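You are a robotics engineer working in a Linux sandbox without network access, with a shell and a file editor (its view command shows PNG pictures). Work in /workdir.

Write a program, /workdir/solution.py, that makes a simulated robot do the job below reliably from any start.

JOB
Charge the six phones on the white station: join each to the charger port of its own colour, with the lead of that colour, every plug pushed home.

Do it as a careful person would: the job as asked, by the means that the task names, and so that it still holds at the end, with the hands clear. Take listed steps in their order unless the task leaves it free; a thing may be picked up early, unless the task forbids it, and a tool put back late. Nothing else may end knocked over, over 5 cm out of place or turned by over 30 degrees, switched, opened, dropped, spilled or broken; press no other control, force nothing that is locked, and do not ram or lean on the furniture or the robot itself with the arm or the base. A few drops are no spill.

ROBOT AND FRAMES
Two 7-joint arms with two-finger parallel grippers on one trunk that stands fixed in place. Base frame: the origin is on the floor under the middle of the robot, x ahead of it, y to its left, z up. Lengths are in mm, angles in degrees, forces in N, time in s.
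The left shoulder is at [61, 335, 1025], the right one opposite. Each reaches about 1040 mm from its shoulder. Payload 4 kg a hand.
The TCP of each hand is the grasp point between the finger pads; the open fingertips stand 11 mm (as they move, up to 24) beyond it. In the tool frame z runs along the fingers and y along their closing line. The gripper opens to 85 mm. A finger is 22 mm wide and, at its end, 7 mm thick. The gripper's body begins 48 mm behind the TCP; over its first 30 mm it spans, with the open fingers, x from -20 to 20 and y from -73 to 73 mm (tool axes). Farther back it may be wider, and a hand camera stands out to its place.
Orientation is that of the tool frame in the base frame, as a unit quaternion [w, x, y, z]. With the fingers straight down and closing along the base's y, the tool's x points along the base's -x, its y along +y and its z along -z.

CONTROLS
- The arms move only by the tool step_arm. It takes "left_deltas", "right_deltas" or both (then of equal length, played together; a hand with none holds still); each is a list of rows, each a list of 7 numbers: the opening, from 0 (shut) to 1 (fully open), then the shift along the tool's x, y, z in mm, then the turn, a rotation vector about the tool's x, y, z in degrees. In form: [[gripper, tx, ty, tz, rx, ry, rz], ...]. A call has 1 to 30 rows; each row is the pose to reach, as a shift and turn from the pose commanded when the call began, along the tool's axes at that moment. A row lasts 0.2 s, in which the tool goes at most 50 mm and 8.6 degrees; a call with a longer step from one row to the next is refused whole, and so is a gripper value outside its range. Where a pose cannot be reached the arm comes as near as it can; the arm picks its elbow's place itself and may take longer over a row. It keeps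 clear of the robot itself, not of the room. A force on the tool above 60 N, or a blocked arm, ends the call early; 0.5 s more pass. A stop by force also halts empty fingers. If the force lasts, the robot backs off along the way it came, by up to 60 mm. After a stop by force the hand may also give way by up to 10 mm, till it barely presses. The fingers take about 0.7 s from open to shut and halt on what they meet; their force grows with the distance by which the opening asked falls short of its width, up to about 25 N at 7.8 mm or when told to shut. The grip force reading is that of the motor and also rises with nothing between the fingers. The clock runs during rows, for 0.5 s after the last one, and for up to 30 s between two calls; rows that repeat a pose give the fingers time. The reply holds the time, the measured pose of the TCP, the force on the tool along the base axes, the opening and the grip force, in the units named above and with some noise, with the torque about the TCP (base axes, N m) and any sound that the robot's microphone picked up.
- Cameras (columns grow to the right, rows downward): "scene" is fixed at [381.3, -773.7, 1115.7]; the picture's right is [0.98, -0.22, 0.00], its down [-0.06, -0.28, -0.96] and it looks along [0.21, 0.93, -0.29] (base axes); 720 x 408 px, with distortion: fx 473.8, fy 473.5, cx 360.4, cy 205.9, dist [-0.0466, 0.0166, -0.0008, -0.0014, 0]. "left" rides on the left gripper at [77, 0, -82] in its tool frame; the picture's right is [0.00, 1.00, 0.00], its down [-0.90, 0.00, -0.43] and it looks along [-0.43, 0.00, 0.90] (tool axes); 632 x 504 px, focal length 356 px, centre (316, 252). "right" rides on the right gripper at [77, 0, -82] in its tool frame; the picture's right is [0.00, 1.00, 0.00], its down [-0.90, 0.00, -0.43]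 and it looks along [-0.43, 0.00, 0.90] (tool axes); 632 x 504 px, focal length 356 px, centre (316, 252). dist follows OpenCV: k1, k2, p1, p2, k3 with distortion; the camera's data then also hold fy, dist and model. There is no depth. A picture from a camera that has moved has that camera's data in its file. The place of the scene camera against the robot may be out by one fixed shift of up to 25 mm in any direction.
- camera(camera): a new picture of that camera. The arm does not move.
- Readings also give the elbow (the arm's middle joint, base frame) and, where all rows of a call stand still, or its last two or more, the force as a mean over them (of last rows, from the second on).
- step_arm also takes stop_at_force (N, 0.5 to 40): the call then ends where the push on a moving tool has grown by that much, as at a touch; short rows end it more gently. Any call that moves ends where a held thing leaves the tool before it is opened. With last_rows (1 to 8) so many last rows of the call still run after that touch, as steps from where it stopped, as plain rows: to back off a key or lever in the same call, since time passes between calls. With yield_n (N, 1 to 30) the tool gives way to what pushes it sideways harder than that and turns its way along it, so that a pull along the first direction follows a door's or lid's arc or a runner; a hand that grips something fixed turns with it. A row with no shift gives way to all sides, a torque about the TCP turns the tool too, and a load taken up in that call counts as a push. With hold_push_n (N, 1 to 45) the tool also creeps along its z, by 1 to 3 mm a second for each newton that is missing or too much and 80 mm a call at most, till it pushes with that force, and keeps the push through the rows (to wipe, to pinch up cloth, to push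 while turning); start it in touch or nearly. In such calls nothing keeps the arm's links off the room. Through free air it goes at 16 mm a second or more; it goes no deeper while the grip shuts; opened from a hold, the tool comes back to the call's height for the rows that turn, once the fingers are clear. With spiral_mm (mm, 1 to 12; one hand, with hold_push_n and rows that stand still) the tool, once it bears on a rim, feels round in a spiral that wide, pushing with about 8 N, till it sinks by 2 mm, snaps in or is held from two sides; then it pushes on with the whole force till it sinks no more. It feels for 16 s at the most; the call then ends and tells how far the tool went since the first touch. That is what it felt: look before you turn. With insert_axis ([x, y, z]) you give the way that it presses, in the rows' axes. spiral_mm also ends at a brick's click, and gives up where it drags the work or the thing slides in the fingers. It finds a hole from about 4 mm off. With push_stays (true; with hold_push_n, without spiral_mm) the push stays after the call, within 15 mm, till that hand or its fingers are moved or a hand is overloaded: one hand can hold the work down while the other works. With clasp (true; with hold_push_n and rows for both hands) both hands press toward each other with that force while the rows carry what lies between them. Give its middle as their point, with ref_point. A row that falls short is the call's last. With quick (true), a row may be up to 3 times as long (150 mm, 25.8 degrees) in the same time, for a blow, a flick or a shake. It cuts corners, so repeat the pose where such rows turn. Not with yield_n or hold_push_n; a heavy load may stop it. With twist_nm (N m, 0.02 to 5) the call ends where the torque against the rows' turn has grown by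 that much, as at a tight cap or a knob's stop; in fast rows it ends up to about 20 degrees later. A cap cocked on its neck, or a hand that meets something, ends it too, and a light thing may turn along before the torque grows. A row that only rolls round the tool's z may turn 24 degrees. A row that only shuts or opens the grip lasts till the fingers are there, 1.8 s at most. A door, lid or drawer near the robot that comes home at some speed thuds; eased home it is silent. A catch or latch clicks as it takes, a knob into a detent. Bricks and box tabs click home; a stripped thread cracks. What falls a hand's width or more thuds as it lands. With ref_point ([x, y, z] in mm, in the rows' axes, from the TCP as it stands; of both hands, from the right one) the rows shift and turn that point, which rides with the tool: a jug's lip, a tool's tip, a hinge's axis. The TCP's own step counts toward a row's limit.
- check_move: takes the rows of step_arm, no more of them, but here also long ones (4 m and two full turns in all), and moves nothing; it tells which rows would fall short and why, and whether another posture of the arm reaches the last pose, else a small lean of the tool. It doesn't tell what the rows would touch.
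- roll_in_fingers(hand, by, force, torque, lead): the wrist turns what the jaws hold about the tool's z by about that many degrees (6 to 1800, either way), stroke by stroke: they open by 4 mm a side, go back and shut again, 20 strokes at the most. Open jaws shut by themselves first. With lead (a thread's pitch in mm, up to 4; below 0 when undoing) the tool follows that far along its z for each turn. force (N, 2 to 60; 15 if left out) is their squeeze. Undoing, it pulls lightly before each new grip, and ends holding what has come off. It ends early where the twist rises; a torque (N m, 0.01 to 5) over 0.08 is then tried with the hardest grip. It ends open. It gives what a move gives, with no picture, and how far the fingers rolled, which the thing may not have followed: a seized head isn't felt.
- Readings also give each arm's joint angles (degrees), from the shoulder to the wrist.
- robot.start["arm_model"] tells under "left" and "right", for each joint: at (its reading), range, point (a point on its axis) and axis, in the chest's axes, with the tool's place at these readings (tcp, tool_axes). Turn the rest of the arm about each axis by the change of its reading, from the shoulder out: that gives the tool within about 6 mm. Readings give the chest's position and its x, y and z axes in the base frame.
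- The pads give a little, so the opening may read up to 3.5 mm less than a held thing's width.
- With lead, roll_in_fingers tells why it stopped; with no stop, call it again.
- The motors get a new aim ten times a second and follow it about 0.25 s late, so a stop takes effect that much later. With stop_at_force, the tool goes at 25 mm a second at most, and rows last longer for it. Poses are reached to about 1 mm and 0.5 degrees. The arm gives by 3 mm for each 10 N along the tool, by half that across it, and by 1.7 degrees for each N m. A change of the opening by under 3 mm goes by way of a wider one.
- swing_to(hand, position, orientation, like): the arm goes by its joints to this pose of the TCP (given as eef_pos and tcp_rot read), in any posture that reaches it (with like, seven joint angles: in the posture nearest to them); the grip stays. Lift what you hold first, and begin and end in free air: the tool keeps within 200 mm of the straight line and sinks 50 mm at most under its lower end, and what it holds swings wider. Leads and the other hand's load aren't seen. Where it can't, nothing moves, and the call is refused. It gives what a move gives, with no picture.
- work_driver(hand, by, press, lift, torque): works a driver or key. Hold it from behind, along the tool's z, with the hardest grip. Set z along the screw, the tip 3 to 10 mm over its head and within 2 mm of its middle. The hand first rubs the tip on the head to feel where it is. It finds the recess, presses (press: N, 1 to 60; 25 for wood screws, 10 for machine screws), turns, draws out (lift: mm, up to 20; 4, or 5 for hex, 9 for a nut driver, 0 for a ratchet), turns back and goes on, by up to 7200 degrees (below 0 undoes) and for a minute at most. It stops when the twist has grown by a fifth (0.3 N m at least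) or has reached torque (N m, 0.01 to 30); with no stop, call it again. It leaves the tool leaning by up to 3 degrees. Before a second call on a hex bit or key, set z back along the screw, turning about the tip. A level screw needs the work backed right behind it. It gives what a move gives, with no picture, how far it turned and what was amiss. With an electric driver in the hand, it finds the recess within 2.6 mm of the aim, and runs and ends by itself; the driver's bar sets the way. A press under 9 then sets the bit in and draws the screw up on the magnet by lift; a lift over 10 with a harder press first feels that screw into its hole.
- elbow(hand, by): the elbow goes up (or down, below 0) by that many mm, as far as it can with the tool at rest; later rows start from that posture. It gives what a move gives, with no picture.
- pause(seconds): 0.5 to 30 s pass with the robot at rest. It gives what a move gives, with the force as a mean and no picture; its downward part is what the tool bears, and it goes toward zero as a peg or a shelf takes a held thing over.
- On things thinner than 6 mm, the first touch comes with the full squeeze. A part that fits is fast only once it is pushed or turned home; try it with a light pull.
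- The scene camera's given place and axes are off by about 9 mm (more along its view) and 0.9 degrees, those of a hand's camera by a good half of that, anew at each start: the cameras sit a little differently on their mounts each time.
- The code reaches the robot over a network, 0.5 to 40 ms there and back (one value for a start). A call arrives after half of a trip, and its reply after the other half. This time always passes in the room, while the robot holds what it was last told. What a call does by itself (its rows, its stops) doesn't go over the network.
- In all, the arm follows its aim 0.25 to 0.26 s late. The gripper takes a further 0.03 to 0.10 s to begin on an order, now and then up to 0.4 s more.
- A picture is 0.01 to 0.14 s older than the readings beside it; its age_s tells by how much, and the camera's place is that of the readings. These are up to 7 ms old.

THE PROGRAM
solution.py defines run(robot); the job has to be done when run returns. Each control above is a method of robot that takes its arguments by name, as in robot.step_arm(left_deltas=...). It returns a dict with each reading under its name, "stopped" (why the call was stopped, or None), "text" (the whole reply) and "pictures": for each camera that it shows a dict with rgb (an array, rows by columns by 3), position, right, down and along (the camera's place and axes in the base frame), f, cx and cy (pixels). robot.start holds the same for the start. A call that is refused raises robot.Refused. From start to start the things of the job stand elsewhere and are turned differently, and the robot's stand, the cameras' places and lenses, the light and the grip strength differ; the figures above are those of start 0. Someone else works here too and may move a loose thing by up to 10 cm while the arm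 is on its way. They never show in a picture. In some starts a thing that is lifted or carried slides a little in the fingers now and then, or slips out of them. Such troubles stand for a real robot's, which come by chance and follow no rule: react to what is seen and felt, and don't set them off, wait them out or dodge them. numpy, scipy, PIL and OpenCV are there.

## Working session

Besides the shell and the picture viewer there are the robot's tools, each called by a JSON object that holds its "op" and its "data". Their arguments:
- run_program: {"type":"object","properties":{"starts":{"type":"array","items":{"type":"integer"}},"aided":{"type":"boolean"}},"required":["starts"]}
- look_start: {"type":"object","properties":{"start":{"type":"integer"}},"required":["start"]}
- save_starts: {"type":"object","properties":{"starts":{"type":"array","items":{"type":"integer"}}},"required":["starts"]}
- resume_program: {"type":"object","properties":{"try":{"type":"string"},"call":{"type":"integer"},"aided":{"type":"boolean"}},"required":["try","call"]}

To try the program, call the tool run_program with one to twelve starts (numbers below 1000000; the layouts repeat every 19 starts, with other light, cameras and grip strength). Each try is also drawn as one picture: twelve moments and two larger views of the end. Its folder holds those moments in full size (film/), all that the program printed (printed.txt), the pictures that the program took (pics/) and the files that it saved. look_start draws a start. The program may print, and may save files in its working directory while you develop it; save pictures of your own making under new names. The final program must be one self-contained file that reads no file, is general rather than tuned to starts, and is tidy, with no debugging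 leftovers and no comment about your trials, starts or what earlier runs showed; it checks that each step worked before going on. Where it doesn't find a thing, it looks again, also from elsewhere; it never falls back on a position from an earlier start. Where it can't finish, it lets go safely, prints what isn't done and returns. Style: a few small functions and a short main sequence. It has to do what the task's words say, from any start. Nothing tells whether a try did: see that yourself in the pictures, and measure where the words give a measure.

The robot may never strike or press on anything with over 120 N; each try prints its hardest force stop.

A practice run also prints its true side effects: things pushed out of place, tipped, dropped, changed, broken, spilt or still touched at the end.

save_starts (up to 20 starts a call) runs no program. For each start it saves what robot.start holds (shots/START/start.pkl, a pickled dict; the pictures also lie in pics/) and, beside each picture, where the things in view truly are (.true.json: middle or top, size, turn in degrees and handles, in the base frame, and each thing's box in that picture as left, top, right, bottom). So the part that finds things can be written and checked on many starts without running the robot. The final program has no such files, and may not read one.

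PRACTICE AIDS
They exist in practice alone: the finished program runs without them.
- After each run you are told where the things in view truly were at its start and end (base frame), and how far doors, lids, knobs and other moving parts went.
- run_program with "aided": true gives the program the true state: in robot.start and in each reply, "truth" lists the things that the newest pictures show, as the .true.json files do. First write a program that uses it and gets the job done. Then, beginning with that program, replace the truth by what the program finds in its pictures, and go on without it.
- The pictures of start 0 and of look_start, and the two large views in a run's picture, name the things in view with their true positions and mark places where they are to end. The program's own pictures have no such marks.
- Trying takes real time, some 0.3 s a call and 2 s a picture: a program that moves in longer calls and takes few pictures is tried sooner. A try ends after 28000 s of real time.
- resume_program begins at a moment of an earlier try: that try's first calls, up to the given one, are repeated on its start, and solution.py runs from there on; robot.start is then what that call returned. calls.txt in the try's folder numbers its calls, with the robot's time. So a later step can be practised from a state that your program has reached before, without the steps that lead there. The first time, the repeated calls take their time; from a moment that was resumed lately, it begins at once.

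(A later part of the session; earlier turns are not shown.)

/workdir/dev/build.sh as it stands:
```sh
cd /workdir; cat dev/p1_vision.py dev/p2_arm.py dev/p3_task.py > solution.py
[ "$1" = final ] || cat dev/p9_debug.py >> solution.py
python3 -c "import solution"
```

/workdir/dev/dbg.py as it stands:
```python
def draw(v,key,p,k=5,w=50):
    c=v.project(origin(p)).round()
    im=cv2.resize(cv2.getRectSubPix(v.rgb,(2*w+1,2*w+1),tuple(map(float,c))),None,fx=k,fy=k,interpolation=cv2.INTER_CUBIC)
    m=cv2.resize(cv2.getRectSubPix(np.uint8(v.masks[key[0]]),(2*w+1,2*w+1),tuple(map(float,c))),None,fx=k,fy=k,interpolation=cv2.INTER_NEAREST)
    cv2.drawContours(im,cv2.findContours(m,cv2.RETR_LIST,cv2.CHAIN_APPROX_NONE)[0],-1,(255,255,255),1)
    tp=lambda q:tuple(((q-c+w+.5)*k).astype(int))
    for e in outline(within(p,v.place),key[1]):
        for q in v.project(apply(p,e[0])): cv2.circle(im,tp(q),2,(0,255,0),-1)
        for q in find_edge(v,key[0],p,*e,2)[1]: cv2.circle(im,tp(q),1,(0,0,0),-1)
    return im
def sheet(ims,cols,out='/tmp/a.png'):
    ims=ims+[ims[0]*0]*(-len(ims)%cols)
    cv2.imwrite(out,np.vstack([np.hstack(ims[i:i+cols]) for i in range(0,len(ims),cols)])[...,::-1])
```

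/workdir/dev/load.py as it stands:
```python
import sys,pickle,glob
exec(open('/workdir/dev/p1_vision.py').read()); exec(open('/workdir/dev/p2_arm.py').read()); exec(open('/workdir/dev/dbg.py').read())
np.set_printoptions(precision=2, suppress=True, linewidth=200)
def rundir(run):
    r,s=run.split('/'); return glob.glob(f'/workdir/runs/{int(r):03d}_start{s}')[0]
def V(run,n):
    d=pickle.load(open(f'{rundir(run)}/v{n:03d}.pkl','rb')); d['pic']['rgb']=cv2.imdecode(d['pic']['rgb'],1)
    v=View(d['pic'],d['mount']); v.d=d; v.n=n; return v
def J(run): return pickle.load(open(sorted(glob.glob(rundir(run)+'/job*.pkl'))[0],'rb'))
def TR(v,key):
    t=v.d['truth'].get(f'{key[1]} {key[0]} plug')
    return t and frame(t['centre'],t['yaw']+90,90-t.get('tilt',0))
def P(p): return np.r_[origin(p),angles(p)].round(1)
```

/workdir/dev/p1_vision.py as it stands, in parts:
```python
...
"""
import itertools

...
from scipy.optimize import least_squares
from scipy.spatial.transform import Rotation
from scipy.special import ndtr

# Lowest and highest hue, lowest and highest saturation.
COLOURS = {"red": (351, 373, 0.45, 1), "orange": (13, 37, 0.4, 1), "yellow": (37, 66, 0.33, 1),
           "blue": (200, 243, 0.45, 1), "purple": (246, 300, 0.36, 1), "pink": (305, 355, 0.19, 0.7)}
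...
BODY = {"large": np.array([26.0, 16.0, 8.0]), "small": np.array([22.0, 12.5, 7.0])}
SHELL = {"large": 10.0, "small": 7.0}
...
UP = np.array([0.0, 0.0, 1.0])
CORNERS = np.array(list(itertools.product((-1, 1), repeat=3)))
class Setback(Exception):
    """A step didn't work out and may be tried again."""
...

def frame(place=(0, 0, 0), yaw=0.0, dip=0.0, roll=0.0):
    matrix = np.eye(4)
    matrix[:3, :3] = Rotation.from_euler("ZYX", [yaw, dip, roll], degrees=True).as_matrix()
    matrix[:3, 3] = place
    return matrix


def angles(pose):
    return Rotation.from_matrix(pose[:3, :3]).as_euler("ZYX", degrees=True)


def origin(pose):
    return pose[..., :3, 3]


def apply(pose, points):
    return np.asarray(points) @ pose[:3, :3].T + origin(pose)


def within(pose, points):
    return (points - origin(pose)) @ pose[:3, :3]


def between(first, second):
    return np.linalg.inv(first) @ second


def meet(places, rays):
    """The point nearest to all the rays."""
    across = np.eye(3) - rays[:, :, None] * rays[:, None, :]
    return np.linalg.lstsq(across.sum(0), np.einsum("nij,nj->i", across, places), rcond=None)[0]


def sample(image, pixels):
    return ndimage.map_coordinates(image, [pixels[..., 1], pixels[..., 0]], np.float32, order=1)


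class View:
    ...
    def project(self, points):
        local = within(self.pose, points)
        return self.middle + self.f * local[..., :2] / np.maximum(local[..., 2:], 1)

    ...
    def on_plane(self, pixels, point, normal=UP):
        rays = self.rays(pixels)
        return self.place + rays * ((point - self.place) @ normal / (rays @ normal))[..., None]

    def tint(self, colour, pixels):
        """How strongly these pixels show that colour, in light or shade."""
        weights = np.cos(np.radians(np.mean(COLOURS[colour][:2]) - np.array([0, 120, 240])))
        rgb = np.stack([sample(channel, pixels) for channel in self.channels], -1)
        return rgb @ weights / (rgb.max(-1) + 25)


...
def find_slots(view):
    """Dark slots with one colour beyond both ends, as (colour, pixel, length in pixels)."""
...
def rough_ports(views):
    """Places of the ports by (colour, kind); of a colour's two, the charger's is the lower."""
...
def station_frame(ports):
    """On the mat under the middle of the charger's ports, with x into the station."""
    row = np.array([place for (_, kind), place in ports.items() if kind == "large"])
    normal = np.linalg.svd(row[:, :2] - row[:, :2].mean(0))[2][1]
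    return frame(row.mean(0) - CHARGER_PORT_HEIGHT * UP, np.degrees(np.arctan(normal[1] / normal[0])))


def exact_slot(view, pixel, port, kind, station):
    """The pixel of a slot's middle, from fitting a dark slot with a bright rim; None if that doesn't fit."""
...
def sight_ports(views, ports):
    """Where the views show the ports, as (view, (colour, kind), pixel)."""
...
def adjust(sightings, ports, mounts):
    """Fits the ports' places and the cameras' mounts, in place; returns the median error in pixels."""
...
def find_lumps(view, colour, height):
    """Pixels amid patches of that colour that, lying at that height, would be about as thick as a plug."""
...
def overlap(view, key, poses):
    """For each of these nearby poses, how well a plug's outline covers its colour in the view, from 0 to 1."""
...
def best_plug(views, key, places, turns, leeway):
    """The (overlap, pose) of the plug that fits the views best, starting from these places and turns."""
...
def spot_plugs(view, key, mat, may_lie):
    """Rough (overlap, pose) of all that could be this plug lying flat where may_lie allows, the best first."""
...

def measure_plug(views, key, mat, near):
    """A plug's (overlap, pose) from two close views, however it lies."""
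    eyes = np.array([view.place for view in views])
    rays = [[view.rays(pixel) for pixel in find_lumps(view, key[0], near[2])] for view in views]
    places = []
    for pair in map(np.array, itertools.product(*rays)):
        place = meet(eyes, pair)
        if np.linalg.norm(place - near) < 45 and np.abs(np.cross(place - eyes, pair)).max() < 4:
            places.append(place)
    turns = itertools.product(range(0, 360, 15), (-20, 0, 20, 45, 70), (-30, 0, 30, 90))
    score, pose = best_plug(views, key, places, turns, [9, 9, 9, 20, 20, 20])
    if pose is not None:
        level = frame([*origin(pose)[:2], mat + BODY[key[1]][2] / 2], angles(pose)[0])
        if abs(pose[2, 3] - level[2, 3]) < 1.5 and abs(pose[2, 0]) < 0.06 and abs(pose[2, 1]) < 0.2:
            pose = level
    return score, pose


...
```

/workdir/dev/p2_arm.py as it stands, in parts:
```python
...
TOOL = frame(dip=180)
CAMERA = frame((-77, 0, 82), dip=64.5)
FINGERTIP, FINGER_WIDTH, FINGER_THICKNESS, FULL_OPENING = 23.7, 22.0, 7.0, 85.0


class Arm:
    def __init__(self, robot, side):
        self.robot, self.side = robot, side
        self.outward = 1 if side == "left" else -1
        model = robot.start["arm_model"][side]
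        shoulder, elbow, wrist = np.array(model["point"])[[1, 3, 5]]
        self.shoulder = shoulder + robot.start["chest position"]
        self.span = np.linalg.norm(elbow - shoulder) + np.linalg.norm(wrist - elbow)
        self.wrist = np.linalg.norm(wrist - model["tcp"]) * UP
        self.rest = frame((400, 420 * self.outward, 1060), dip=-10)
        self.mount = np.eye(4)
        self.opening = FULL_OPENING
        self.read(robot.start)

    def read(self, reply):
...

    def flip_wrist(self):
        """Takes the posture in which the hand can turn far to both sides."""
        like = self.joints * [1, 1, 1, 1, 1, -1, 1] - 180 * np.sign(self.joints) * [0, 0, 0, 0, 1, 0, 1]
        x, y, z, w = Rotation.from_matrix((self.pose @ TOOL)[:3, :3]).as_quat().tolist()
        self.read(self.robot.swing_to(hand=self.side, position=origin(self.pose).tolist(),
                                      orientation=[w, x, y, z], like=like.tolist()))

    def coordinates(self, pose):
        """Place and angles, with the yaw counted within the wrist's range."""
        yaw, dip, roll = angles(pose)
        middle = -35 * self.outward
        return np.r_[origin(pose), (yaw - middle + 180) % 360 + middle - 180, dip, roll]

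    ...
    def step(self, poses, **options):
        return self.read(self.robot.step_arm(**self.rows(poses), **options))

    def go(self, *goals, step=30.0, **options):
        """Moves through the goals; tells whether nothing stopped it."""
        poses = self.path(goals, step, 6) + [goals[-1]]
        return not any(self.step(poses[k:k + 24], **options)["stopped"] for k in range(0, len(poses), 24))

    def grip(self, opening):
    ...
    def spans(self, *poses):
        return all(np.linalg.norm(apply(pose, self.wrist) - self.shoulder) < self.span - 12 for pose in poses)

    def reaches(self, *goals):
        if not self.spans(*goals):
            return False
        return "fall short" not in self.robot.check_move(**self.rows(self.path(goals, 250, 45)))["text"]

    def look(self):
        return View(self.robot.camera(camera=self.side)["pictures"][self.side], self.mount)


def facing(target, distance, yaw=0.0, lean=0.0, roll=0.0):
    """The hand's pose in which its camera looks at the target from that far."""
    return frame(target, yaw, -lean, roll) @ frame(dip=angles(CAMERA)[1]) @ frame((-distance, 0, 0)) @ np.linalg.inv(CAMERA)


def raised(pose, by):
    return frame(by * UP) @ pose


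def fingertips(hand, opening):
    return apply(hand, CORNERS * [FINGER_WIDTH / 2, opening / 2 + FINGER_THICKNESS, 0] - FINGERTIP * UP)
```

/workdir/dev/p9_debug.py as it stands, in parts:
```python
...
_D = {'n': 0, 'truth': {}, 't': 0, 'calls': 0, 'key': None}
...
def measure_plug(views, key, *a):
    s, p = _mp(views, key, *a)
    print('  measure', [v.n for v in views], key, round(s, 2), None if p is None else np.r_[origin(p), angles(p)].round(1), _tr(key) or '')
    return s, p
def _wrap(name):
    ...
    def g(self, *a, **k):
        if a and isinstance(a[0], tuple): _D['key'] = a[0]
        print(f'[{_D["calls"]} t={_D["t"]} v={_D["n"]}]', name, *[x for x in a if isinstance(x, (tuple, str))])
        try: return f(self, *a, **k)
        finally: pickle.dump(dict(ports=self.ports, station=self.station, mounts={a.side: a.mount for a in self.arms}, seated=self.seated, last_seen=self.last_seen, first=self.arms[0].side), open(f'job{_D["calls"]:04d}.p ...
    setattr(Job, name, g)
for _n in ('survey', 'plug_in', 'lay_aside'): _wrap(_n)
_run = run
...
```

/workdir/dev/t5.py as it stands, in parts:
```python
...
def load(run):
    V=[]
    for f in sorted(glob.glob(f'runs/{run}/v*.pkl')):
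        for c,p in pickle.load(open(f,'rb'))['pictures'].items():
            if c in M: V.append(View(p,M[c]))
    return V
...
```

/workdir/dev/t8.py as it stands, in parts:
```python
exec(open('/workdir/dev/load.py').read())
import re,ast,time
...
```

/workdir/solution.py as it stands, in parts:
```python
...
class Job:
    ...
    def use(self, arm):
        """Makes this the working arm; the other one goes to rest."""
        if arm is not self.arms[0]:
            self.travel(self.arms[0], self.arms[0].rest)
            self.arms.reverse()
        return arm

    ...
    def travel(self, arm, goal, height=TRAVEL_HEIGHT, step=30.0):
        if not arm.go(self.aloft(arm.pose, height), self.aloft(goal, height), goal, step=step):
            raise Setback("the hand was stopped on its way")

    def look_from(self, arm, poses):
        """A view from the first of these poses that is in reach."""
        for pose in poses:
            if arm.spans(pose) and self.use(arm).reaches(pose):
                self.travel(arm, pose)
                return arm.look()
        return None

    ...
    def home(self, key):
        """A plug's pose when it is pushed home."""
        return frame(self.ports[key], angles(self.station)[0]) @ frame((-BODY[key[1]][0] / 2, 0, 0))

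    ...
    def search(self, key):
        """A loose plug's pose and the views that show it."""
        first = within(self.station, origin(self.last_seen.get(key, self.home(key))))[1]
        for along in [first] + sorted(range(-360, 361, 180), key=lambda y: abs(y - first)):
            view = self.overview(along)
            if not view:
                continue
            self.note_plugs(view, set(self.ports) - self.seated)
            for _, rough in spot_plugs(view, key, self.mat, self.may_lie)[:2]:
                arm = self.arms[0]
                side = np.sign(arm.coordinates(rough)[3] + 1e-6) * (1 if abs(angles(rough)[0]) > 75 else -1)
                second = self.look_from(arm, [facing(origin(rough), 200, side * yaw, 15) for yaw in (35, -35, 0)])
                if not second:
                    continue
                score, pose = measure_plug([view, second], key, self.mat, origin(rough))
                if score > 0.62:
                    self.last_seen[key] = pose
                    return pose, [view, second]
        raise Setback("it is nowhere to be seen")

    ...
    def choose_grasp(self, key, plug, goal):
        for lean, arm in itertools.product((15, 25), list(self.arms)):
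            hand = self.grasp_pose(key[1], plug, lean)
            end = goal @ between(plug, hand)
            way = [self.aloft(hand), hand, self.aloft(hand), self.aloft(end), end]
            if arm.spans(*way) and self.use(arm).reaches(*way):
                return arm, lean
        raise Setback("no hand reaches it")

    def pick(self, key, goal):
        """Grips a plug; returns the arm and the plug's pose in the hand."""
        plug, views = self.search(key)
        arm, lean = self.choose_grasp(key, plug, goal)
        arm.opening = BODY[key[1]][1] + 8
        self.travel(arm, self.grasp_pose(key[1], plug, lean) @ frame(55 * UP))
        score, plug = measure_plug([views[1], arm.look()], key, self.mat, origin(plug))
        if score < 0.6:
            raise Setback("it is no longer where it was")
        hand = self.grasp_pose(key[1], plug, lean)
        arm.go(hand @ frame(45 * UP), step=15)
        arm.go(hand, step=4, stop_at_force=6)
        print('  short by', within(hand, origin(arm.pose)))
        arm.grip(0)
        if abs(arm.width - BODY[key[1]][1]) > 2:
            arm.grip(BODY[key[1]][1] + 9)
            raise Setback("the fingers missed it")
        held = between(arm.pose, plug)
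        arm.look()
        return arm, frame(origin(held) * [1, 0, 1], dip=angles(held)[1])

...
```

```bash
cd /workdir; cp dev/p3_task.py dev/p3_old.py; python3 - <<'E'
s=open('dev/p1_vision.py').read()
s=s[:s.index('def measure_plug(')]+'''def measure_plug(views, key, near):
    """A plug's (overlap, pose) from two or more views, however it lies."""
    places = []
    for pair in itertools.combinations(views, 2):
        eyes = np.array([view.place for view in pair])
        lumps = [[view.rays(pixel) for pixel in find_lumps(view, key[0], near[2])] for view in pair]
        for rays in map(np.array, itertools.product(*lumps)):
            place = meet(eyes, rays)
            if (distance(place, near) < 45 and np.abs(np.cross(place - eyes, rays)).max() < 4
                    and all(distance(place, other) > 3 for other in places)):
                places.append(place)
    turns = itertools.product(range(0, 360, 15), (-20, 0, 20, 45, 70), (-40, 0, 40, 90))
    return best_plug(views, key, places, turns, [9, 9, 9, 20, 20, 20])


def edge_offsets(view, key, pose, end, offsets):
    """Where, among these offsets from inside outward, points across a plug's front (1) or rear (-1) edge show."""
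    colour, kind = key
    half = BODY[kind] / 2 - 0.4
    across = np.outer([-1, 1], np.linspace(1, 3.5, 4) if end > 0 else np.linspace(3.6, half[1] - 1.4, 4))
    across = np.outer(across, [0, 1, 0])
    pixels = view.project(apply(pose, half * [end, 0, end] + across[:, None] + offsets))
    drop = -ndimage.gaussian_filter1d(view.tint(colour, pixels), 8, order=1)
    steep = (drop == ndimage.maximum_filter1d(drop, 21)) & (drop > 0.4 * drop.max(1, keepdims=True))
    return across + offsets[steep.argmax(1)]


def check_hold(view, key, pose):
    """The small shift and roll of a held plug from where it is thought to be."""
    rises = np.outer(np.arange(-6, 6, 0.05), UP)
    front, rear = [edge_offsets(view, key, pose, end, end * rises) for end in (1, -1)]
    rise, roll = np.median(front[:, 2]), np.degrees(np.arctan(theilslopes(front[:, 2], front[:, 1])[0]))
    print('  hold', rise.round(1), roll.round(), np.median(rear[:, 2]).round(1))  # debug
    if abs(rise) > 2.5 or np.median(rear[:, 2]) < -3 or abs(roll) > 20:
        raise Setback("it has slid in the fingers")
    return frame(0.6 * rise * UP, roll=roll if abs(roll) > 5 else 0)


def standing_out(view, key, home):
    """How far a plug stands out from its pushed-home pose; None if it isn't in its port."""
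    top = np.mgrid[-0.45:-0.05:5j, -0.35:0.35:5j, 0.5:0.5:1j].reshape(3, -1).T * BODY[key[1]]
    if sample(view.masks[key[0]], view.project(apply(home, top))).mean() < 0.3 or open_port(view, key, home):
        return None
    return -np.median(edge_offsets(view, key, home, -1, np.outer(np.arange(-5, 45, 0.05), [-1, 0, 0]))[:, 0])


def open_port(view, key, home):
    """Whether the view shows the empty slot of the port that this plug belongs in."""
    port = apply(home, BODY[key[1]] * [0.5, 0, 0])
    return any(colour == key[0] and distance(view.on_plane(pixel, port, home[:3, 0]), port) < 4
               and exact_slot(view, pixel, port, key[1], home) is not None for colour, pixel, _ in find_slots(view))


def clearance(view, colour, spots):
    """How far these spots on the mat are from anything of another colour; 0 where they are out of sight."""
    others = ndimage.binary_opening(np.any([view.masks[c] for c in COLOURS if c != colour], 0), np.ones((2, 2)))
    things = view.on_plane(np.argwhere(others)[::3, ::-1], spots.reshape(-1, 3)[0] + 4 * UP)
    return np.minimum(cKDTree(things).query(spots)[0], 40) * view.shows(spots)
'''
s=s.replace('from scipy.spatial.transform','from scipy.spatial import cKDTree\nfrom scipy.spatial.transform').replace('from scipy.special import ndtr','from scipy.special import ndtr\nfrom scipy.stats import theilslopes')
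s=s.replace('''def frame(place''','''def distance(first, second):
    return np.linalg.norm(first - second, axis=-1)


def frame(place''',1)
s=s.replace('''    def tint(self''','''    def shows(self, points):
        """Whether the points are in the picture and not behind the fingers."""
        right, down = np.moveaxis(self.project(points) / self.middle - 1, -1, 0)
        return (np.maximum(np.abs(right), np.abs(down)) < 0.95) & ((down < 0.2) | (np.abs(right) > 0.3))

    def cables_at''' .replace('\n    def cables_at','')+'''
    def tint(self''',1)
open('dev/p1_vision.py','w').write(s)

s=open('dev/p2_arm.py').read()
a=s.index('    def flip_wrist'); b=s.index('    def coordinates')
s=s[:a]+'''    def take_posture(self):
        """Swings into the posture in which the hand can turn far to both sides."""
        for pose in (frame((430, 300 * self.outward, 1080)), frame((480, 360 * self.outward, 1120)), self.pose):
            x, y, z, w = Rotation.from_matrix((pose @ TOOL)[:3, :3]).as_quat().tolist()
            with contextlib.suppress(self.robot.Refused):
                self.read(self.robot.swing_to(hand=self.side, position=origin(pose).tolist(),
                                              orientation=[w, x, y, z], like=POSTURE))
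                print('posture', self.joints)  # debug
                if self.joints[1] > 0 > self.joints[5]:
                    break
        self.go(self.rest)

'''+s[b:]
s=s.replace('''FINGERTIP, FINGER_WIDTH, FINGER_THICKNESS, FULL_OPENING = 23.7, 22.0, 7.0, 85.0
''','''FINGERTIP, FINGER_WIDTH, FULL_OPENING = 23.7, 22.0, 85.0
# Heights above a finger's end, and its thickness there.
FINGER_PROFILE = [0, 20, 38, 47, 55, 70], [7, 9, 14, 28, 35, 43]
POSTURE = [-35, 30, -70, 90, -150, -88, -40]
''')
s=s.replace('''        return not any(self.step(poses[k:k + 24], **options)["stopped"] for k in range(0, len(poses), 24))
''','''        stopped = any(self.step(poses[k:k + 28], **options)["stopped"] for k in range(0, len(poses), 28))
        return not stopped and np.abs(self.coordinates(self.pose) - self.coordinates(goals[-1])).max() < 5
''').replace("tells whether nothing stopped it","tells whether it got to the last")
s=s.replace("self.opening = FULL_OPENING","self.opening = 24.0")
s=s[:s.index('def fingertips')]+'''def fingers(opening, length=69):
    """Points that fill the last part of both fingers, in the hand's frame."""
    x, outward, height, side = np.mgrid[-0.5:0.5:7j, 0:1:5j, 0:length + 1:3, -1:1:2j].reshape(4, -1)
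    y = side * (opening / 2 + outward * np.interp(height, *FINGER_PROFILE))
    return np.column_stack([x * FINGER_WIDTH, y, height - FINGERTIP])
'''
open('dev/p2_arm.py','w').write(s)
E
sed -i 's/^import itertools/import collections\nimport contextlib\nimport itertools/' dev/p1_vision.py
cat > dev/p3_task.py <<'E'


# ---------------------------------------------------------------- the job

TRAVEL_HEIGHT, CARRY_HEIGHT, STANDOFF = 125.0, 78.0, 32.0
# From a held plug's middle to the tip of the other one when the lead hangs or trails.
LEAD_REACH = 330.0
# While one plug goes in, the other stays as it lies if it is about this far along the station from that port.
EASY_SPAN = 160.0

Grasp = collections.namedtuple("Grasp", "cost hand opening shift firm")


def partner(key):
    return key[0], "small" if key[1] == "large" else "large"


class Job:
    """Plugs and ports are named by (colour, kind)."""

    def __init__(self, robot):
        self.arms = [Arm(robot, "right"), Arm(robot, "left")]
        self.ports, self.station, self.mat = {}, None, None
        self.last_seen, self.seated, self.in_port = {}, set(), set()
        self.failures, self.misses = collections.Counter(), collections.Counter()
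        self.held = None

    # ------------------------------------------------------------ moving and looking

    @property
    def arm(self):
        return self.arms[0]

    def use(self, arm):
        """Makes this the working arm; the other one goes to rest."""
        if arm is not self.arm:
            self.travel(self.arm.rest)
            self.arms.reverse()
        return arm

    def aloft(self, pose, height=TRAVEL_HEIGHT):
        return pose if self.mat is None else raised(pose, max(0, self.mat + height - pose[2, 3]))

    def move(self, *goals, **options):
        if not self.arm.go(*goals, **options):
            raise Setback("the hand was stopped on its way")

    def travel(self, goal):
        self.move(self.aloft(self.arm.pose), self.aloft(goal), goal)

    def look_from(self, poses, arms=None):
        """A view from the first of these poses that is in reach."""
        for pose, arm in itertools.product(poses, arms or self.arms):
            if arm.spans(pose) and self.use(arm).reaches(pose):
                self.travel(pose)
                return arm.look()
        return None

    def overview(self, along):
        return self.look_from([facing(apply(self.station, [-75, along, 0]), 280, lean=lean) for lean in (-5, 5)])

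    # ------------------------------------------------------------ the station

    def survey(self):
        """Finds all ports, and with them how the hand cameras sit."""
        views = []
        for arm in list(self.arms):
            views += [self.look_from([frame((490, y * arm.outward, 960), dip=-20)], [arm]) for y in (240, 80)]
        self.ports = rough_ports(views)
        self.station = station_frame(self.ports)
        for arm in list(self.arms):
            target = apply(self.station, [10, 125 * arm.outward, 45])
            for yaw, lean, roll in ((40, 25, 0), (0, 15, 28), (0, 35, 0), (0, 0, 0), (0, 15, -28), (-40, 25, 0)):
                views.append(self.look_from([facing(target, 210, yaw * k, 35 + (lean - 35) * k, roll * k)
                                             for k in (1, 0.8, 0.6, 0.4)], [arm]))
        views = [view for view in views if view]
        self.ports = rough_ports(views)
        error = adjust(sight_ports(views, self.ports), self.ports, [arm.mount for arm in self.arms])
        self.station = station_frame(self.ports)
        self.mat = self.station[2, 3]
        print('survey', len(views), len(self.ports), error, origin(self.station), angles(self.station))  # debug

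    def along(self, pose):
        return within(self.station, origin(pose))[1]

    def home(self, key):
        """A plug's pose when it is pushed home."""
        return frame(self.ports[key], angles(self.station)[0]) @ frame((-BODY[key[1]][0] / 2, 0, 0))

    def before_port(self, key, gap):
        return self.home(key) @ frame((-SHELL[key[1]] - gap, 0, 0))

    def clashes(self, key, points):
        """Whether any of the points is in the station, a phone or a plug (other than this one) in its port."""
        for other in self.ports:
            (x, y, z), half = within(self.home(other), points).T, BODY[other[1]] / 2 + 1
            solid = (x > half[0] - 2) & (np.abs(y) < 100) & (z < 18)
            if other != key and other in self.in_port:
                solid |= (np.abs(z) < half[2]) & (x > -half[0] - 9) & (np.abs(y) < np.where(x > -half[0], half[1], 3.5))
            if solid.any():
                return True
        return False

    # ------------------------------------------------------------ the loose plugs

    def may_lie(self, place):
        return -220 < within(self.station, place)[0] < -6

    def note_plugs(self, view):
        for key in set(self.ports) - self.in_port:
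            for score, pose in spot_plugs(view, key, self.mat, self.may_lie)[:1]:
                if score > 0.74:
                    self.last_seen[key] = pose

    def whereabouts(self, key):
        return self.home(key) if key in self.in_port else self.last_seen.get(key, self.home(key))

    def identify(self, key, views, near):
        """The plug's pose if it is what the views show near that place."""
        score, pose = measure_plug(views, key, near)
        if score < 0.55 or any(distance(origin(pose), origin(self.home(other))) < 12 for other in self.in_port):
            return None
        if partner(key) not in self.in_port:
            rival, other = measure_plug(views, partner(key), origin(pose), 10)
            if rival > score:
                return None
        return pose if self.may_lie(origin(pose)) else None

    def search(self, key):
        """A loose plug's pose, and an overview and a closer view that show it."""
        first = self.along(self.whereabouts(key))
        for along in [first] + sorted(range(-360, 361, 180), key=lambda y: abs(y - first)):
            view = self.overview(along)
            if not view:
                continue
            self.note_plugs(view)
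            for _, rough in spot_plugs(view, key, self.mat, self.may_lie)[:3]:
                yaw = angles(rough)[0]
                side = 1 if (yaw > 0) == (abs(yaw) > 75) else -1
                close = self.look_from([facing(origin(rough), 200, side * turn, 15) for turn in (35, -35, 0)])
                pose = self.identify(key, [view, close], origin(rough)) if close else None
                if pose is not None:
                    self.last_seen[key] = pose
                    return pose, [view, close]
        raise Setback("it is nowhere to be seen")

    def span(self, key):
        """How far along the station the lead's other plug lies from this one's port."""
        return self.along(self.whereabouts(partner(key))) - self.along(self.home(key))

    def urgency(self, key):
        """Orders the work so that no finished loop covers a loose plug or a free charger port."""
        here, there = self.along(self.home(key)), self.along(self.home(partner(key)))
        others = [other for other in set(self.ports) - self.seated if other[0] != key[0]]
        blocks = key[1] == "small" and any(
            other[1] == "large" and abs(self.along(self.home(other)) - here) < 20 for other in others)
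        sleeves = [self.along(self.whereabouts(other) @ frame((-25, 0, 0))) for other in others]
        covers = any(abs(sleeve - (here + there) / 2) < abs(here - there) / 2 + 30 for sleeve in sleeves)
        return (self.failures[key] // 4, blocks, partner(key) not in self.seated, covers,
                abs(abs(self.span(key)) - EASY_SPAN))

    # ------------------------------------------------------------ planning

    def mat_spots(self):
        return apply(self.station, np.mgrid[-140:-44:5, -310:311:5, 0:1].reshape(3, -1).T)

    def lay_out(self, key, plug, view):
        """Plug poses that lift a lead until it hangs untwisted, then trail its other plug onto a clear spot."""
        side = np.sign(self.span(key))
        onward, yaw = -side * self.station[:3, 1], angles(self.station)[0] - 90 * side
        spots = self.mat_spots()
        spots = spots[np.abs((self.ports[key] - spots) @ onward - 220) < 45]
        room = clearance(view, key[0], spots + np.multiply.outer([-20, 0, 35], onward)[:, None]).min(0)
        spot = spots[np.argmax(room - 0.05 * within(self.station, spots)[:, 0] - 0.02 * spots @ onward)]
        print('  lay out at', spot, room.max())  # debug
        top = frame(spot + 20 * onward + (LEAD_REACH + 25) * UP, yaw, -25)
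        turning = frame((origin(plug) + origin(top)) / 2 + 40 * UP, (angles(plug)[0] + yaw) / 2, -25)
        arc = [frame(spot - 18 * onward + LEAD_REACH * (np.sin(a) * onward + np.cos(a) * UP), yaw, -25)
               for a in np.radians([14, 30, 46, 62, 75])]
        return [turning] + [top] * 8 + arc

    def routes(self, key, plug, view):
        """Ways to carry a plug to the front of its port, the best first; the empty one only moves it nearer."""
        goal = self.before_port(key, STANDOFF)
        direct = [self.aloft(plug, CARRY_HEIGHT), self.aloft(goal, CARRY_HEIGHT), goal]
        folded = distance(origin(plug), origin(self.whereabouts(partner(key)))) < EASY_SPAN
        if folded and abs(self.span(key)) > EASY_SPAN + 45:
            yield direct[:1] + self.lay_out(key, plug, view) + direct[1:]
        yield direct
        yield []

    def grasps(self, key, plug, views):
        """Ways to grip a plug that keep the hand off solid things, those with the least in their way first."""
        size, options = BODY[key[1]], []
        yaw, dip, roll = angles(plug)
        on_side, roll = abs(abs(roll) - 90) < 45, (roll + 45) % 90 - 45
        follows = {0} if abs(roll) < 7 else {0, roll / 2, np.clip(roll, -30, 30)}
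        for lean, shift, gap, follow in itertools.product((7, 15, 25, 35, -10), (0, -5, -13, -24, 10), (8, 5), follows):
            tips = apply(frame(dip=-lean), fingers(0, 0))
            place = (size[0] / 2 - 2 - tips[:, 0].max() + shift, 0, -size[2] / 2 - 1 - tips[:, 2].min())
            hand = frame(origin(plug), yaw, np.clip(dip, -25, 40), follow) @ frame(place, dip=-lean)
            lacking = max(0, self.mat + 0.7 - apply(hand, fingers(size[1] + gap, 0))[:, 2].min())
            hand = hand @ frame(lacking / hand[2, 2] * UP)
            if self.clashes(key, apply(hand, np.vstack([fingers(size[1] + gap), apply(CAMERA, 20 * CORNERS)]))):
                continue
            swept = apply(hand, np.vstack([fingers(size[1] + gap, 36), fingers(size[1] + 4, 6)]))
            firm = lean > 0 and -5 <= shift <= 0 and not on_side
            cost = (cable_count(views, swept) / 3 + 0.2 * abs(lean) + 0.5 * abs(shift) - gap + 0.5 * abs(roll - follow)
                    + 0.5 * lacking ** 2 + 15 * (not firm) + 12 * self.misses[key, shift])
            options.append(Grasp(cost, hand, size[1] + gap, shift, firm))
        return sorted(options, key=lambda grasp: grasp.cost)

    def plan(self, key, plug, routes, views=()):
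        """The best grasp and route that an arm reaches; that arm becomes the working one."""
        grasps = self.grasps(key, plug, views)
        for route in routes:
            ends = [self.before_port(key, -SHELL[key[1]] - 8)] if route else []
            ways = [[self.aloft(grasp.hand), grasp.hand] + [pose @ between(plug, grasp.hand) for pose in route + ends]
                    for grasp in grasps]
            options = {arm: [(grasp, way) for grasp, way in zip(grasps, ways) if arm.spans(*way)] for arm in self.arms}
            able = [arm for arm in self.arms if options[arm]]
            for arm in sorted(able, key=lambda arm: options[arm][0][0].cost + 2 * (arm is not self.arm)):
                for grasp, way in options[arm][:20]:
                    if self.use(arm).reaches(*way):
                        return grasp, route
        raise Setback("no hand reaches it")

    # ------------------------------------------------------------ handling a plug

    def hover(self, grasp):
        self.arm.opening = grasp.opening
        above = grasp.hand @ frame(60 * UP)
        if distance(origin(self.arm.pose), origin(above)) > 50:
            self.travel(above)
        else:
            self.move(above, step=15)

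    def grip(self, key, plug, grasp):
        """Lowers the hand round a plug and shuts it; tells whether it holds the plug by its sides."""
        self.hover(grasp)
        self.arm.go(grasp.hand, step=4, stop_at_force=5)
        short = within(grasp.hand, origin(self.arm.pose))[2]
        if short < BODY[key[1]][2] - 1:
            self.arm.grip(0)
        print('  grip', self.arm.side, grasp[2:], round(grasp.cost), angles(between(plug, grasp.hand)).round(), 'short', short.round(1), self.arm.width)  # debug
        square = abs(self.arm.width - BODY[key[1]][1]) < 1.6 and short < 4
        self.misses[key, grasp.shift] += not square
        if self.arm.opening or self.arm.width < 1.5:
            raise Setback("the fingers missed it")
        held = between(self.arm.pose, plug)
        _, dip, roll = angles(held)
        self.held = frame(origin(held) * [1, 0, 1], 0, dip, (roll + 90) % 180 - 90)
        return square and grasp.firm

    def hand_for(self, *poses):
        return [pose @ np.linalg.inv(self.held) for pose in poses]

    def fetch(self, key):
        """Picks a loose plug up and brings it to the front of its port."""
        plug, views = self.search(key)
        routes = list(self.routes(key, plug, views[0]))
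        self.hover(self.plan(key, plug, routes)[0])
        views.append(self.arm.look())
        _, plug = measure_plug(views, key, origin(plug), 12)
        if plug is None or overlap(views[-1], key, plug[None]) < 0.5:
            raise Setback("it is no longer where it was")
        grasp, route = self.plan(key, plug, routes, views)
        good = self.grip(key, plug, grasp)
        self.move(self.arm.pose @ frame(20 * UP), step=5, stop_at_force=6)
        if not (good and route):
            raise Setback("it can't be plugged in from how it lay")
        *way, goal = self.hand_for(*route)
        self.move(*way, step=20)
        self.move(goal, step=5, stop_at_force=8)
        self.held = self.held @ check_hold(self.arm.look(), key, self.arm.pose @ self.held)
        for gap in (12, 3):
            self.move(*self.hand_for(self.before_port(key, gap)), step=5, stop_at_force=8)

    def push(self, key):
        """Pushes the held plug into its port; tells whether it snapped, and how far it then stands out."""
        inward = between(self.arm.pose @ TOOL, self.station)[:3, 0].tolist()
        reply = self.arm.step([self.arm.pose] * 3, hold_push_n=20, spiral_mm=4, insert_axis=inward)
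        return "snap" in (reply.get("heard") or ""), -within(self.home(key), origin(self.arm.pose @ self.held))[0]

    def let_go(self, key):
        self.arm.grip(BODY[key[1]][1] + 7)
        self.held = None
        clear = self.arm.pose @ frame(30 * UP)
        self.arm.go(clear, self.aloft(clear), step=15)

    def set_down(self, key):
        """Lays the held plug as flat as the hand can on a clear spot nearby."""
        arm, (_, dip, roll) = self.arm, angles(self.held)
        here, yaw = origin(arm.pose @ self.held), angles(arm.pose)[0]
        arm.go(self.aloft(frame(origin(arm.pose), yaw), CARRY_HEIGHT + FINGERTIP), step=15)
        spots = self.mat_spots()
        strain = np.maximum(distance(spots, origin(self.whereabouts(partner(key)))) - 240, 0)
        merit = (np.minimum(clearance(arm.look(), key[0], spots), 30) - 0.1 * distance(spots, here)
                 - 0.05 * distance(spots, self.ports[key]) - 0.5 * strain)
        for spot, share, tilt in itertools.product((spots[merit.argmax()], here), (1, 0.5), (roll, -roll, 0)):
            hand = frame(spot, share * yaw, 0, -np.clip(tilt, -42, 42)) @ frame(dip=-np.clip(dip, 0, 35))
            hand = hand @ frame(-origin(self.held))
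            lowest = apply(hand, np.vstack([fingers(BODY[key[1]][1] + 7), apply(self.held, CORNERS * BODY[key[1]] / 2)]))
            hand = raised(hand, self.mat + 1 - lowest[:, 2].min())
            if arm.reaches(raised(hand, CARRY_HEIGHT), hand):
                print('  set down at', spot, merit.max())  # debug
                if arm.go(raised(hand, CARRY_HEIGHT), raised(hand, 30), step=15):
                    arm.go(hand, step=5, stop_at_force=4)
                return

    def inspect(self, key):
        """How far a plug stands out of its port; None, and no longer in_port, if it isn't there."""
        view = self.look_from([facing(origin(self.home(key)), 170, lean=lean) for lean in (5, 15, 25)])
        gap = standing_out(view, key, self.home(key)) if view else 0
        print('  inspect', key, gap)  # debug
        if gap is None:
            self.in_port.discard(key)
        return gap

    def plug_in(self, key):
        gap = self.inspect(key) if key in self.in_port else None
        if gap is None:
            self.fetch(key)
        else:
            plug = self.home(key) @ frame((-gap, 0, 0))
            self.grip(key, plug, self.plan(key, plug, [[plug]])[0])
        snapped, out = self.push(key)
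        print('  pushed', snapped, out.round(1))  # debug
        if gap is None and not snapped and out > SHELL[key[1]] - 2:
            self.arm.go(*self.hand_for(self.before_port(key, STANDOFF)), step=8)
            raise Setback("it didn't find its port")
        self.in_port.add(key)
        self.last_seen.pop(key, None)
        self.let_go(key)
        if not (snapped or gap is not None and out < 1.5):
            raise Setback("it didn't snap home")
        self.seated.add(key)

    def recover(self, key):
        """Leaves the hand empty and above everything after a setback."""
        self.failures[key] += 1
        if self.held is not None and key not in self.in_port:
            if self.arm.width > 1.5:
                self.set_down(key)
            self.last_seen[key] = self.arm.pose @ self.held
        self.let_go(key)


def run(robot):
    job = Job(robot)
    for arm in job.arms:
        arm.take_posture()
    job.survey()
    for along in (-180, 180):
        job.note_plugs(job.overview(along))
    while True:
        todo = [key for key in job.ports if key not in job.seated and job.failures[key] < 4]
        if not todo:
            break
        key = min(todo, key=job.urgency)
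        try:
            job.plug_in(key)
        except Setback as trouble:
            print('SETBACK', key, trouble)
            job.recover(key)
    for key in sorted(job.seated, key=lambda key: job.along(job.home(key))):
        job.inspect(key)
    job.overview(0)
    job.travel(job.arm.rest)
E
python3 - <<'E'
s=open('/workdir/dev/p1_vision.py').read()
s=s.replace("def measure_plug(views, key, near):","def measure_plug(views, key, near, radius=45):").replace("distance(place, near) < 45","distance(place, near) < radius")
s+='''

def cable_count(views, points):
    """How many of the points show one and the same colour in all the views."""
    pixels = [view.project(points) for view in views]
    return sum(np.all([sample(view.masks[colour], own) > 0.5 for view, own in zip(views, pixels)], 0).sum()
               for colour in COLOURS) if views else 0
'''
open('/workdir/dev/p1_vision.py','w').write(s)
s=open('/workdir/dev/p9_debug.py').read()
s=s.replace("for _n in ('survey', 'plug_in', 'lay_aside')","for _n in ('survey', 'plug_in', 'recover')").replace("seated=self.seated,","seated=self.seated, in_port=self.in_port,")
s=s.replace("    print('  measure', [v.n for v in views], key, round(s, 2),","    if key == _D['key'] and (len(views) > 2 or s < 0.8) or key != _D['key'] and s > 0.72: print('  measure', [v.n for v in views], key, round(s, 2),")
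open('/workdir/dev/p9_debug.py','w').write(s)
E
sh dev/build.sh; grep -n "def shows" -A7 solution.py
```

```text
119:    def shows(self, points):
120-        """Whether the points are in the picture and not behind the fingers."""
121-        right, down = np.moveaxis(self.project(points) / self.middle - 1, -1, 0)
122-        return (np.maximum(np.abs(right), np.abs(down)) < 0.95) & ((down < 0.2) | (np.abs(right) > 0.3))
123-
124-    def tint(self, colour, pixels):
125-        """How strongly these pixels show that colour, in light or shade."""
126-        weights = np.cos(np.radians(np.mean(COLOURS[colour][:2]) - np.array([0, 120, 240])))
```

```bash
cd /workdir; cat >> dev/load.py <<'E'
exec(open('/workdir/dev/p3_task.py').read())
def JOB(run,n=0):
    class R: start=pickle.load(open('/workdir/shots/0/start.pkl','rb'))
    j=Job(R); d=pickle.load(open(sorted(glob.glob(rundir(run)+'/job*.pkl'))[n],'rb'))
    j.ports=d['ports']; j.station=d['station']; j.mat=j.station[2,3]; j.seated=set(d['seated']); j.in_port=set(d.get('in_port',d['seated'])); j.last_seen=d['last_seen']; return j
E
cat > /tmp/t.py <<'E'
exec(open('/workdir/dev/load.py').read())
import time
j=JOB('8/0'); t=time.time()
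for n in (17,18): j.note_plugs(V('8/0',n))
print(len(j.last_seen),time.time()-t)
while len(j.seated)<12:
    k=min(set(j.ports)-j.seated,key=j.urgency); print(k,round(j.span(k)),end=' '); j.seated.add(k); j.in_port.add(k)
print()
for n,ns,key,near in ((4,(34,35,36),('purple','small'),(647,-229,771)),(1,(24,25,26),('yellow','small'),(595,-160,772)),(9,(55,56,57),('red','small'),(650,-7,772)),(10,(63,64,65),('pink','large'),(543,195,772)),(12,(68,69,70),('pink','small'),(598,188,772))):
    j=JOB('8/0',n); vs=[V('8/0',k) for k in ns]; t=time.time()
    p=j.identify(key,vs,np.array(near)); print(key,P(p),round(time.time()-t,1)); t=time.time()
    g=j.grasps(key,p,vs); print(round(time.time()-t,1),len(g),[(round(x.cost),x[2:],angles(between(p,x.hand)).round()[1:].tolist()) for x in g[:4]])
    if key==('pink','large'):
        r=list(j.routes(key,p,vs[0])); print([P(x).round().tolist() for x in r[0][:3]+r[0][10:]])
for run,ns in (('8/0',(89,90,91)),('8/2',(87,88,89))):
  j=JOB(run)
  for key in j.ports:
    vs=[V(run,n) for n in ns]; v=min(vs,key=lambda v:abs(abs(v.place[1]-j.ports[key][1])-100))
    g=standing_out(v,key,j.home(key)); print(key[0][:2],key[1][0],g and round(g,1),end='; ')
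  print()
E
python3 /tmp/t.py | sed 's/np.float64//g'
```

```text
12 5.56818413734436
('red', 'small') -147 ('red', 'large') 118 ('yellow', 'small') -272 ('yellow', 'large') -38 ('purple', 'large') 29 ('purple', 'small') -38 ('orange', 'large') 173 ('orange', 'small') 118 ('pink', 'large') 252 ('blue', 'small') 244 ('blue', 'large') 78 ('pink', 'small') 78 
('purple', 'small') [ 647.5 -229.5  771.6   50.4    0.1    3.1] 1.8
0.1 50 [(3, ((20.5), 0, True), [-7.0, -3.0]), (6, ((20.5), 0, True), [-15.0, -3.0]), (6, ((20.5), -5, True), [-7.0, -3.0]), (8, ((20.5), 0, True), [-25.0, -3.0])]
('yellow', 'small') [ 594.9 -161.1  772.6  -74.2    3.7    2.3] 1.8
0.1 50 [(9, ((20.5), 0, True), [-25.0, -3.0]), (11, ((20.5), -5, True), [-25.0, -3.0]), (11, ((20.5), -5, True), [-35.0, -3.0]), (11, ((20.5), 0, True), [-35.0, -3.0])]
('red', 'small') [650.8  -7.1 771.3  17.8   1.4   0.2] 3.6
0.1 34 [(8, ((17.5), -5, True), [-15.0, -0.0]), (8, ((20.5), -5, True), [-7.0, -0.0]), (9, ((20.5), 0, True), [-15.0, -0.0]), (9, ((17.5), -5, True), [-7.0, -0.0])]
('pink', 'large') [542.9 194.6 773.3  89.9   0.1  -0.3] 5.8
0.1 50 [(-5, ((24.0), 0, True), [-7.0, 0.0]), (-4, ((24.0), 0, True), [-15.0, 0.0]), (-4, ((24.0), -5, True), [-7.0, 0.0]), (-3, ((24.0), 0, True), [-25.0, 0.0])]
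  lay out at [564.86 187.73 767.54] 40.0
[[543.0, 195.0, 846.0, 90.0, 0.0, -0.0], [554.0, 181.0, 988.0, -0.0, -25.0, 0.0], [565.0, 168.0, 1122.0, -90.0, -25.0, 0.0], [564.0, 126.0, 1088.0, -90.0, -25.0, 0.0], [564.0, 41.0, 1053.0, -90.0, -25.0, 0.0], [564.0, -32.0, 997.0, -90.0, -25.0, 0.0], [563.0, -86.0, 922.0, -90.0, -25.0, 0.0], [563.0, -113.0, 853.0, -90.0, -25.0, 0.0], [634.0, -59.0, 846.0, -0.0, 0.0, 0.0], [634.0, -59.0, 788.0, -0.0, 0.0, 0.0]]
('pink', 'small') [597.6 189.4 775.1 102.6  -1.7  97.5] 3.2
0.4 150 [(34, ((20.5), -24, False), [0.0, -90.0]), (35, ((20.5), -24, False), [0.0, -90.0]), (36, ((20.5), -24, False), [2.0, -93.0]), (37, ((20.5), -24, False), [2.0, -93.0])]
re l 0.1; re s None; or l -0.1; or s 2.2; ye l -0.1; ye s -0.9; bl l -1.5; bl s 1.9; pu l -0.8; pu s None; pi l None; pi s 6.9; 
re l 1.7; re s None; or l -0.4; or s None; ye l -1.4; ye s -0.9; bl l -1.7; bl s -2.4; pu l -1.3; pu s -1.3; pi l None; pi s 14.2; 
```

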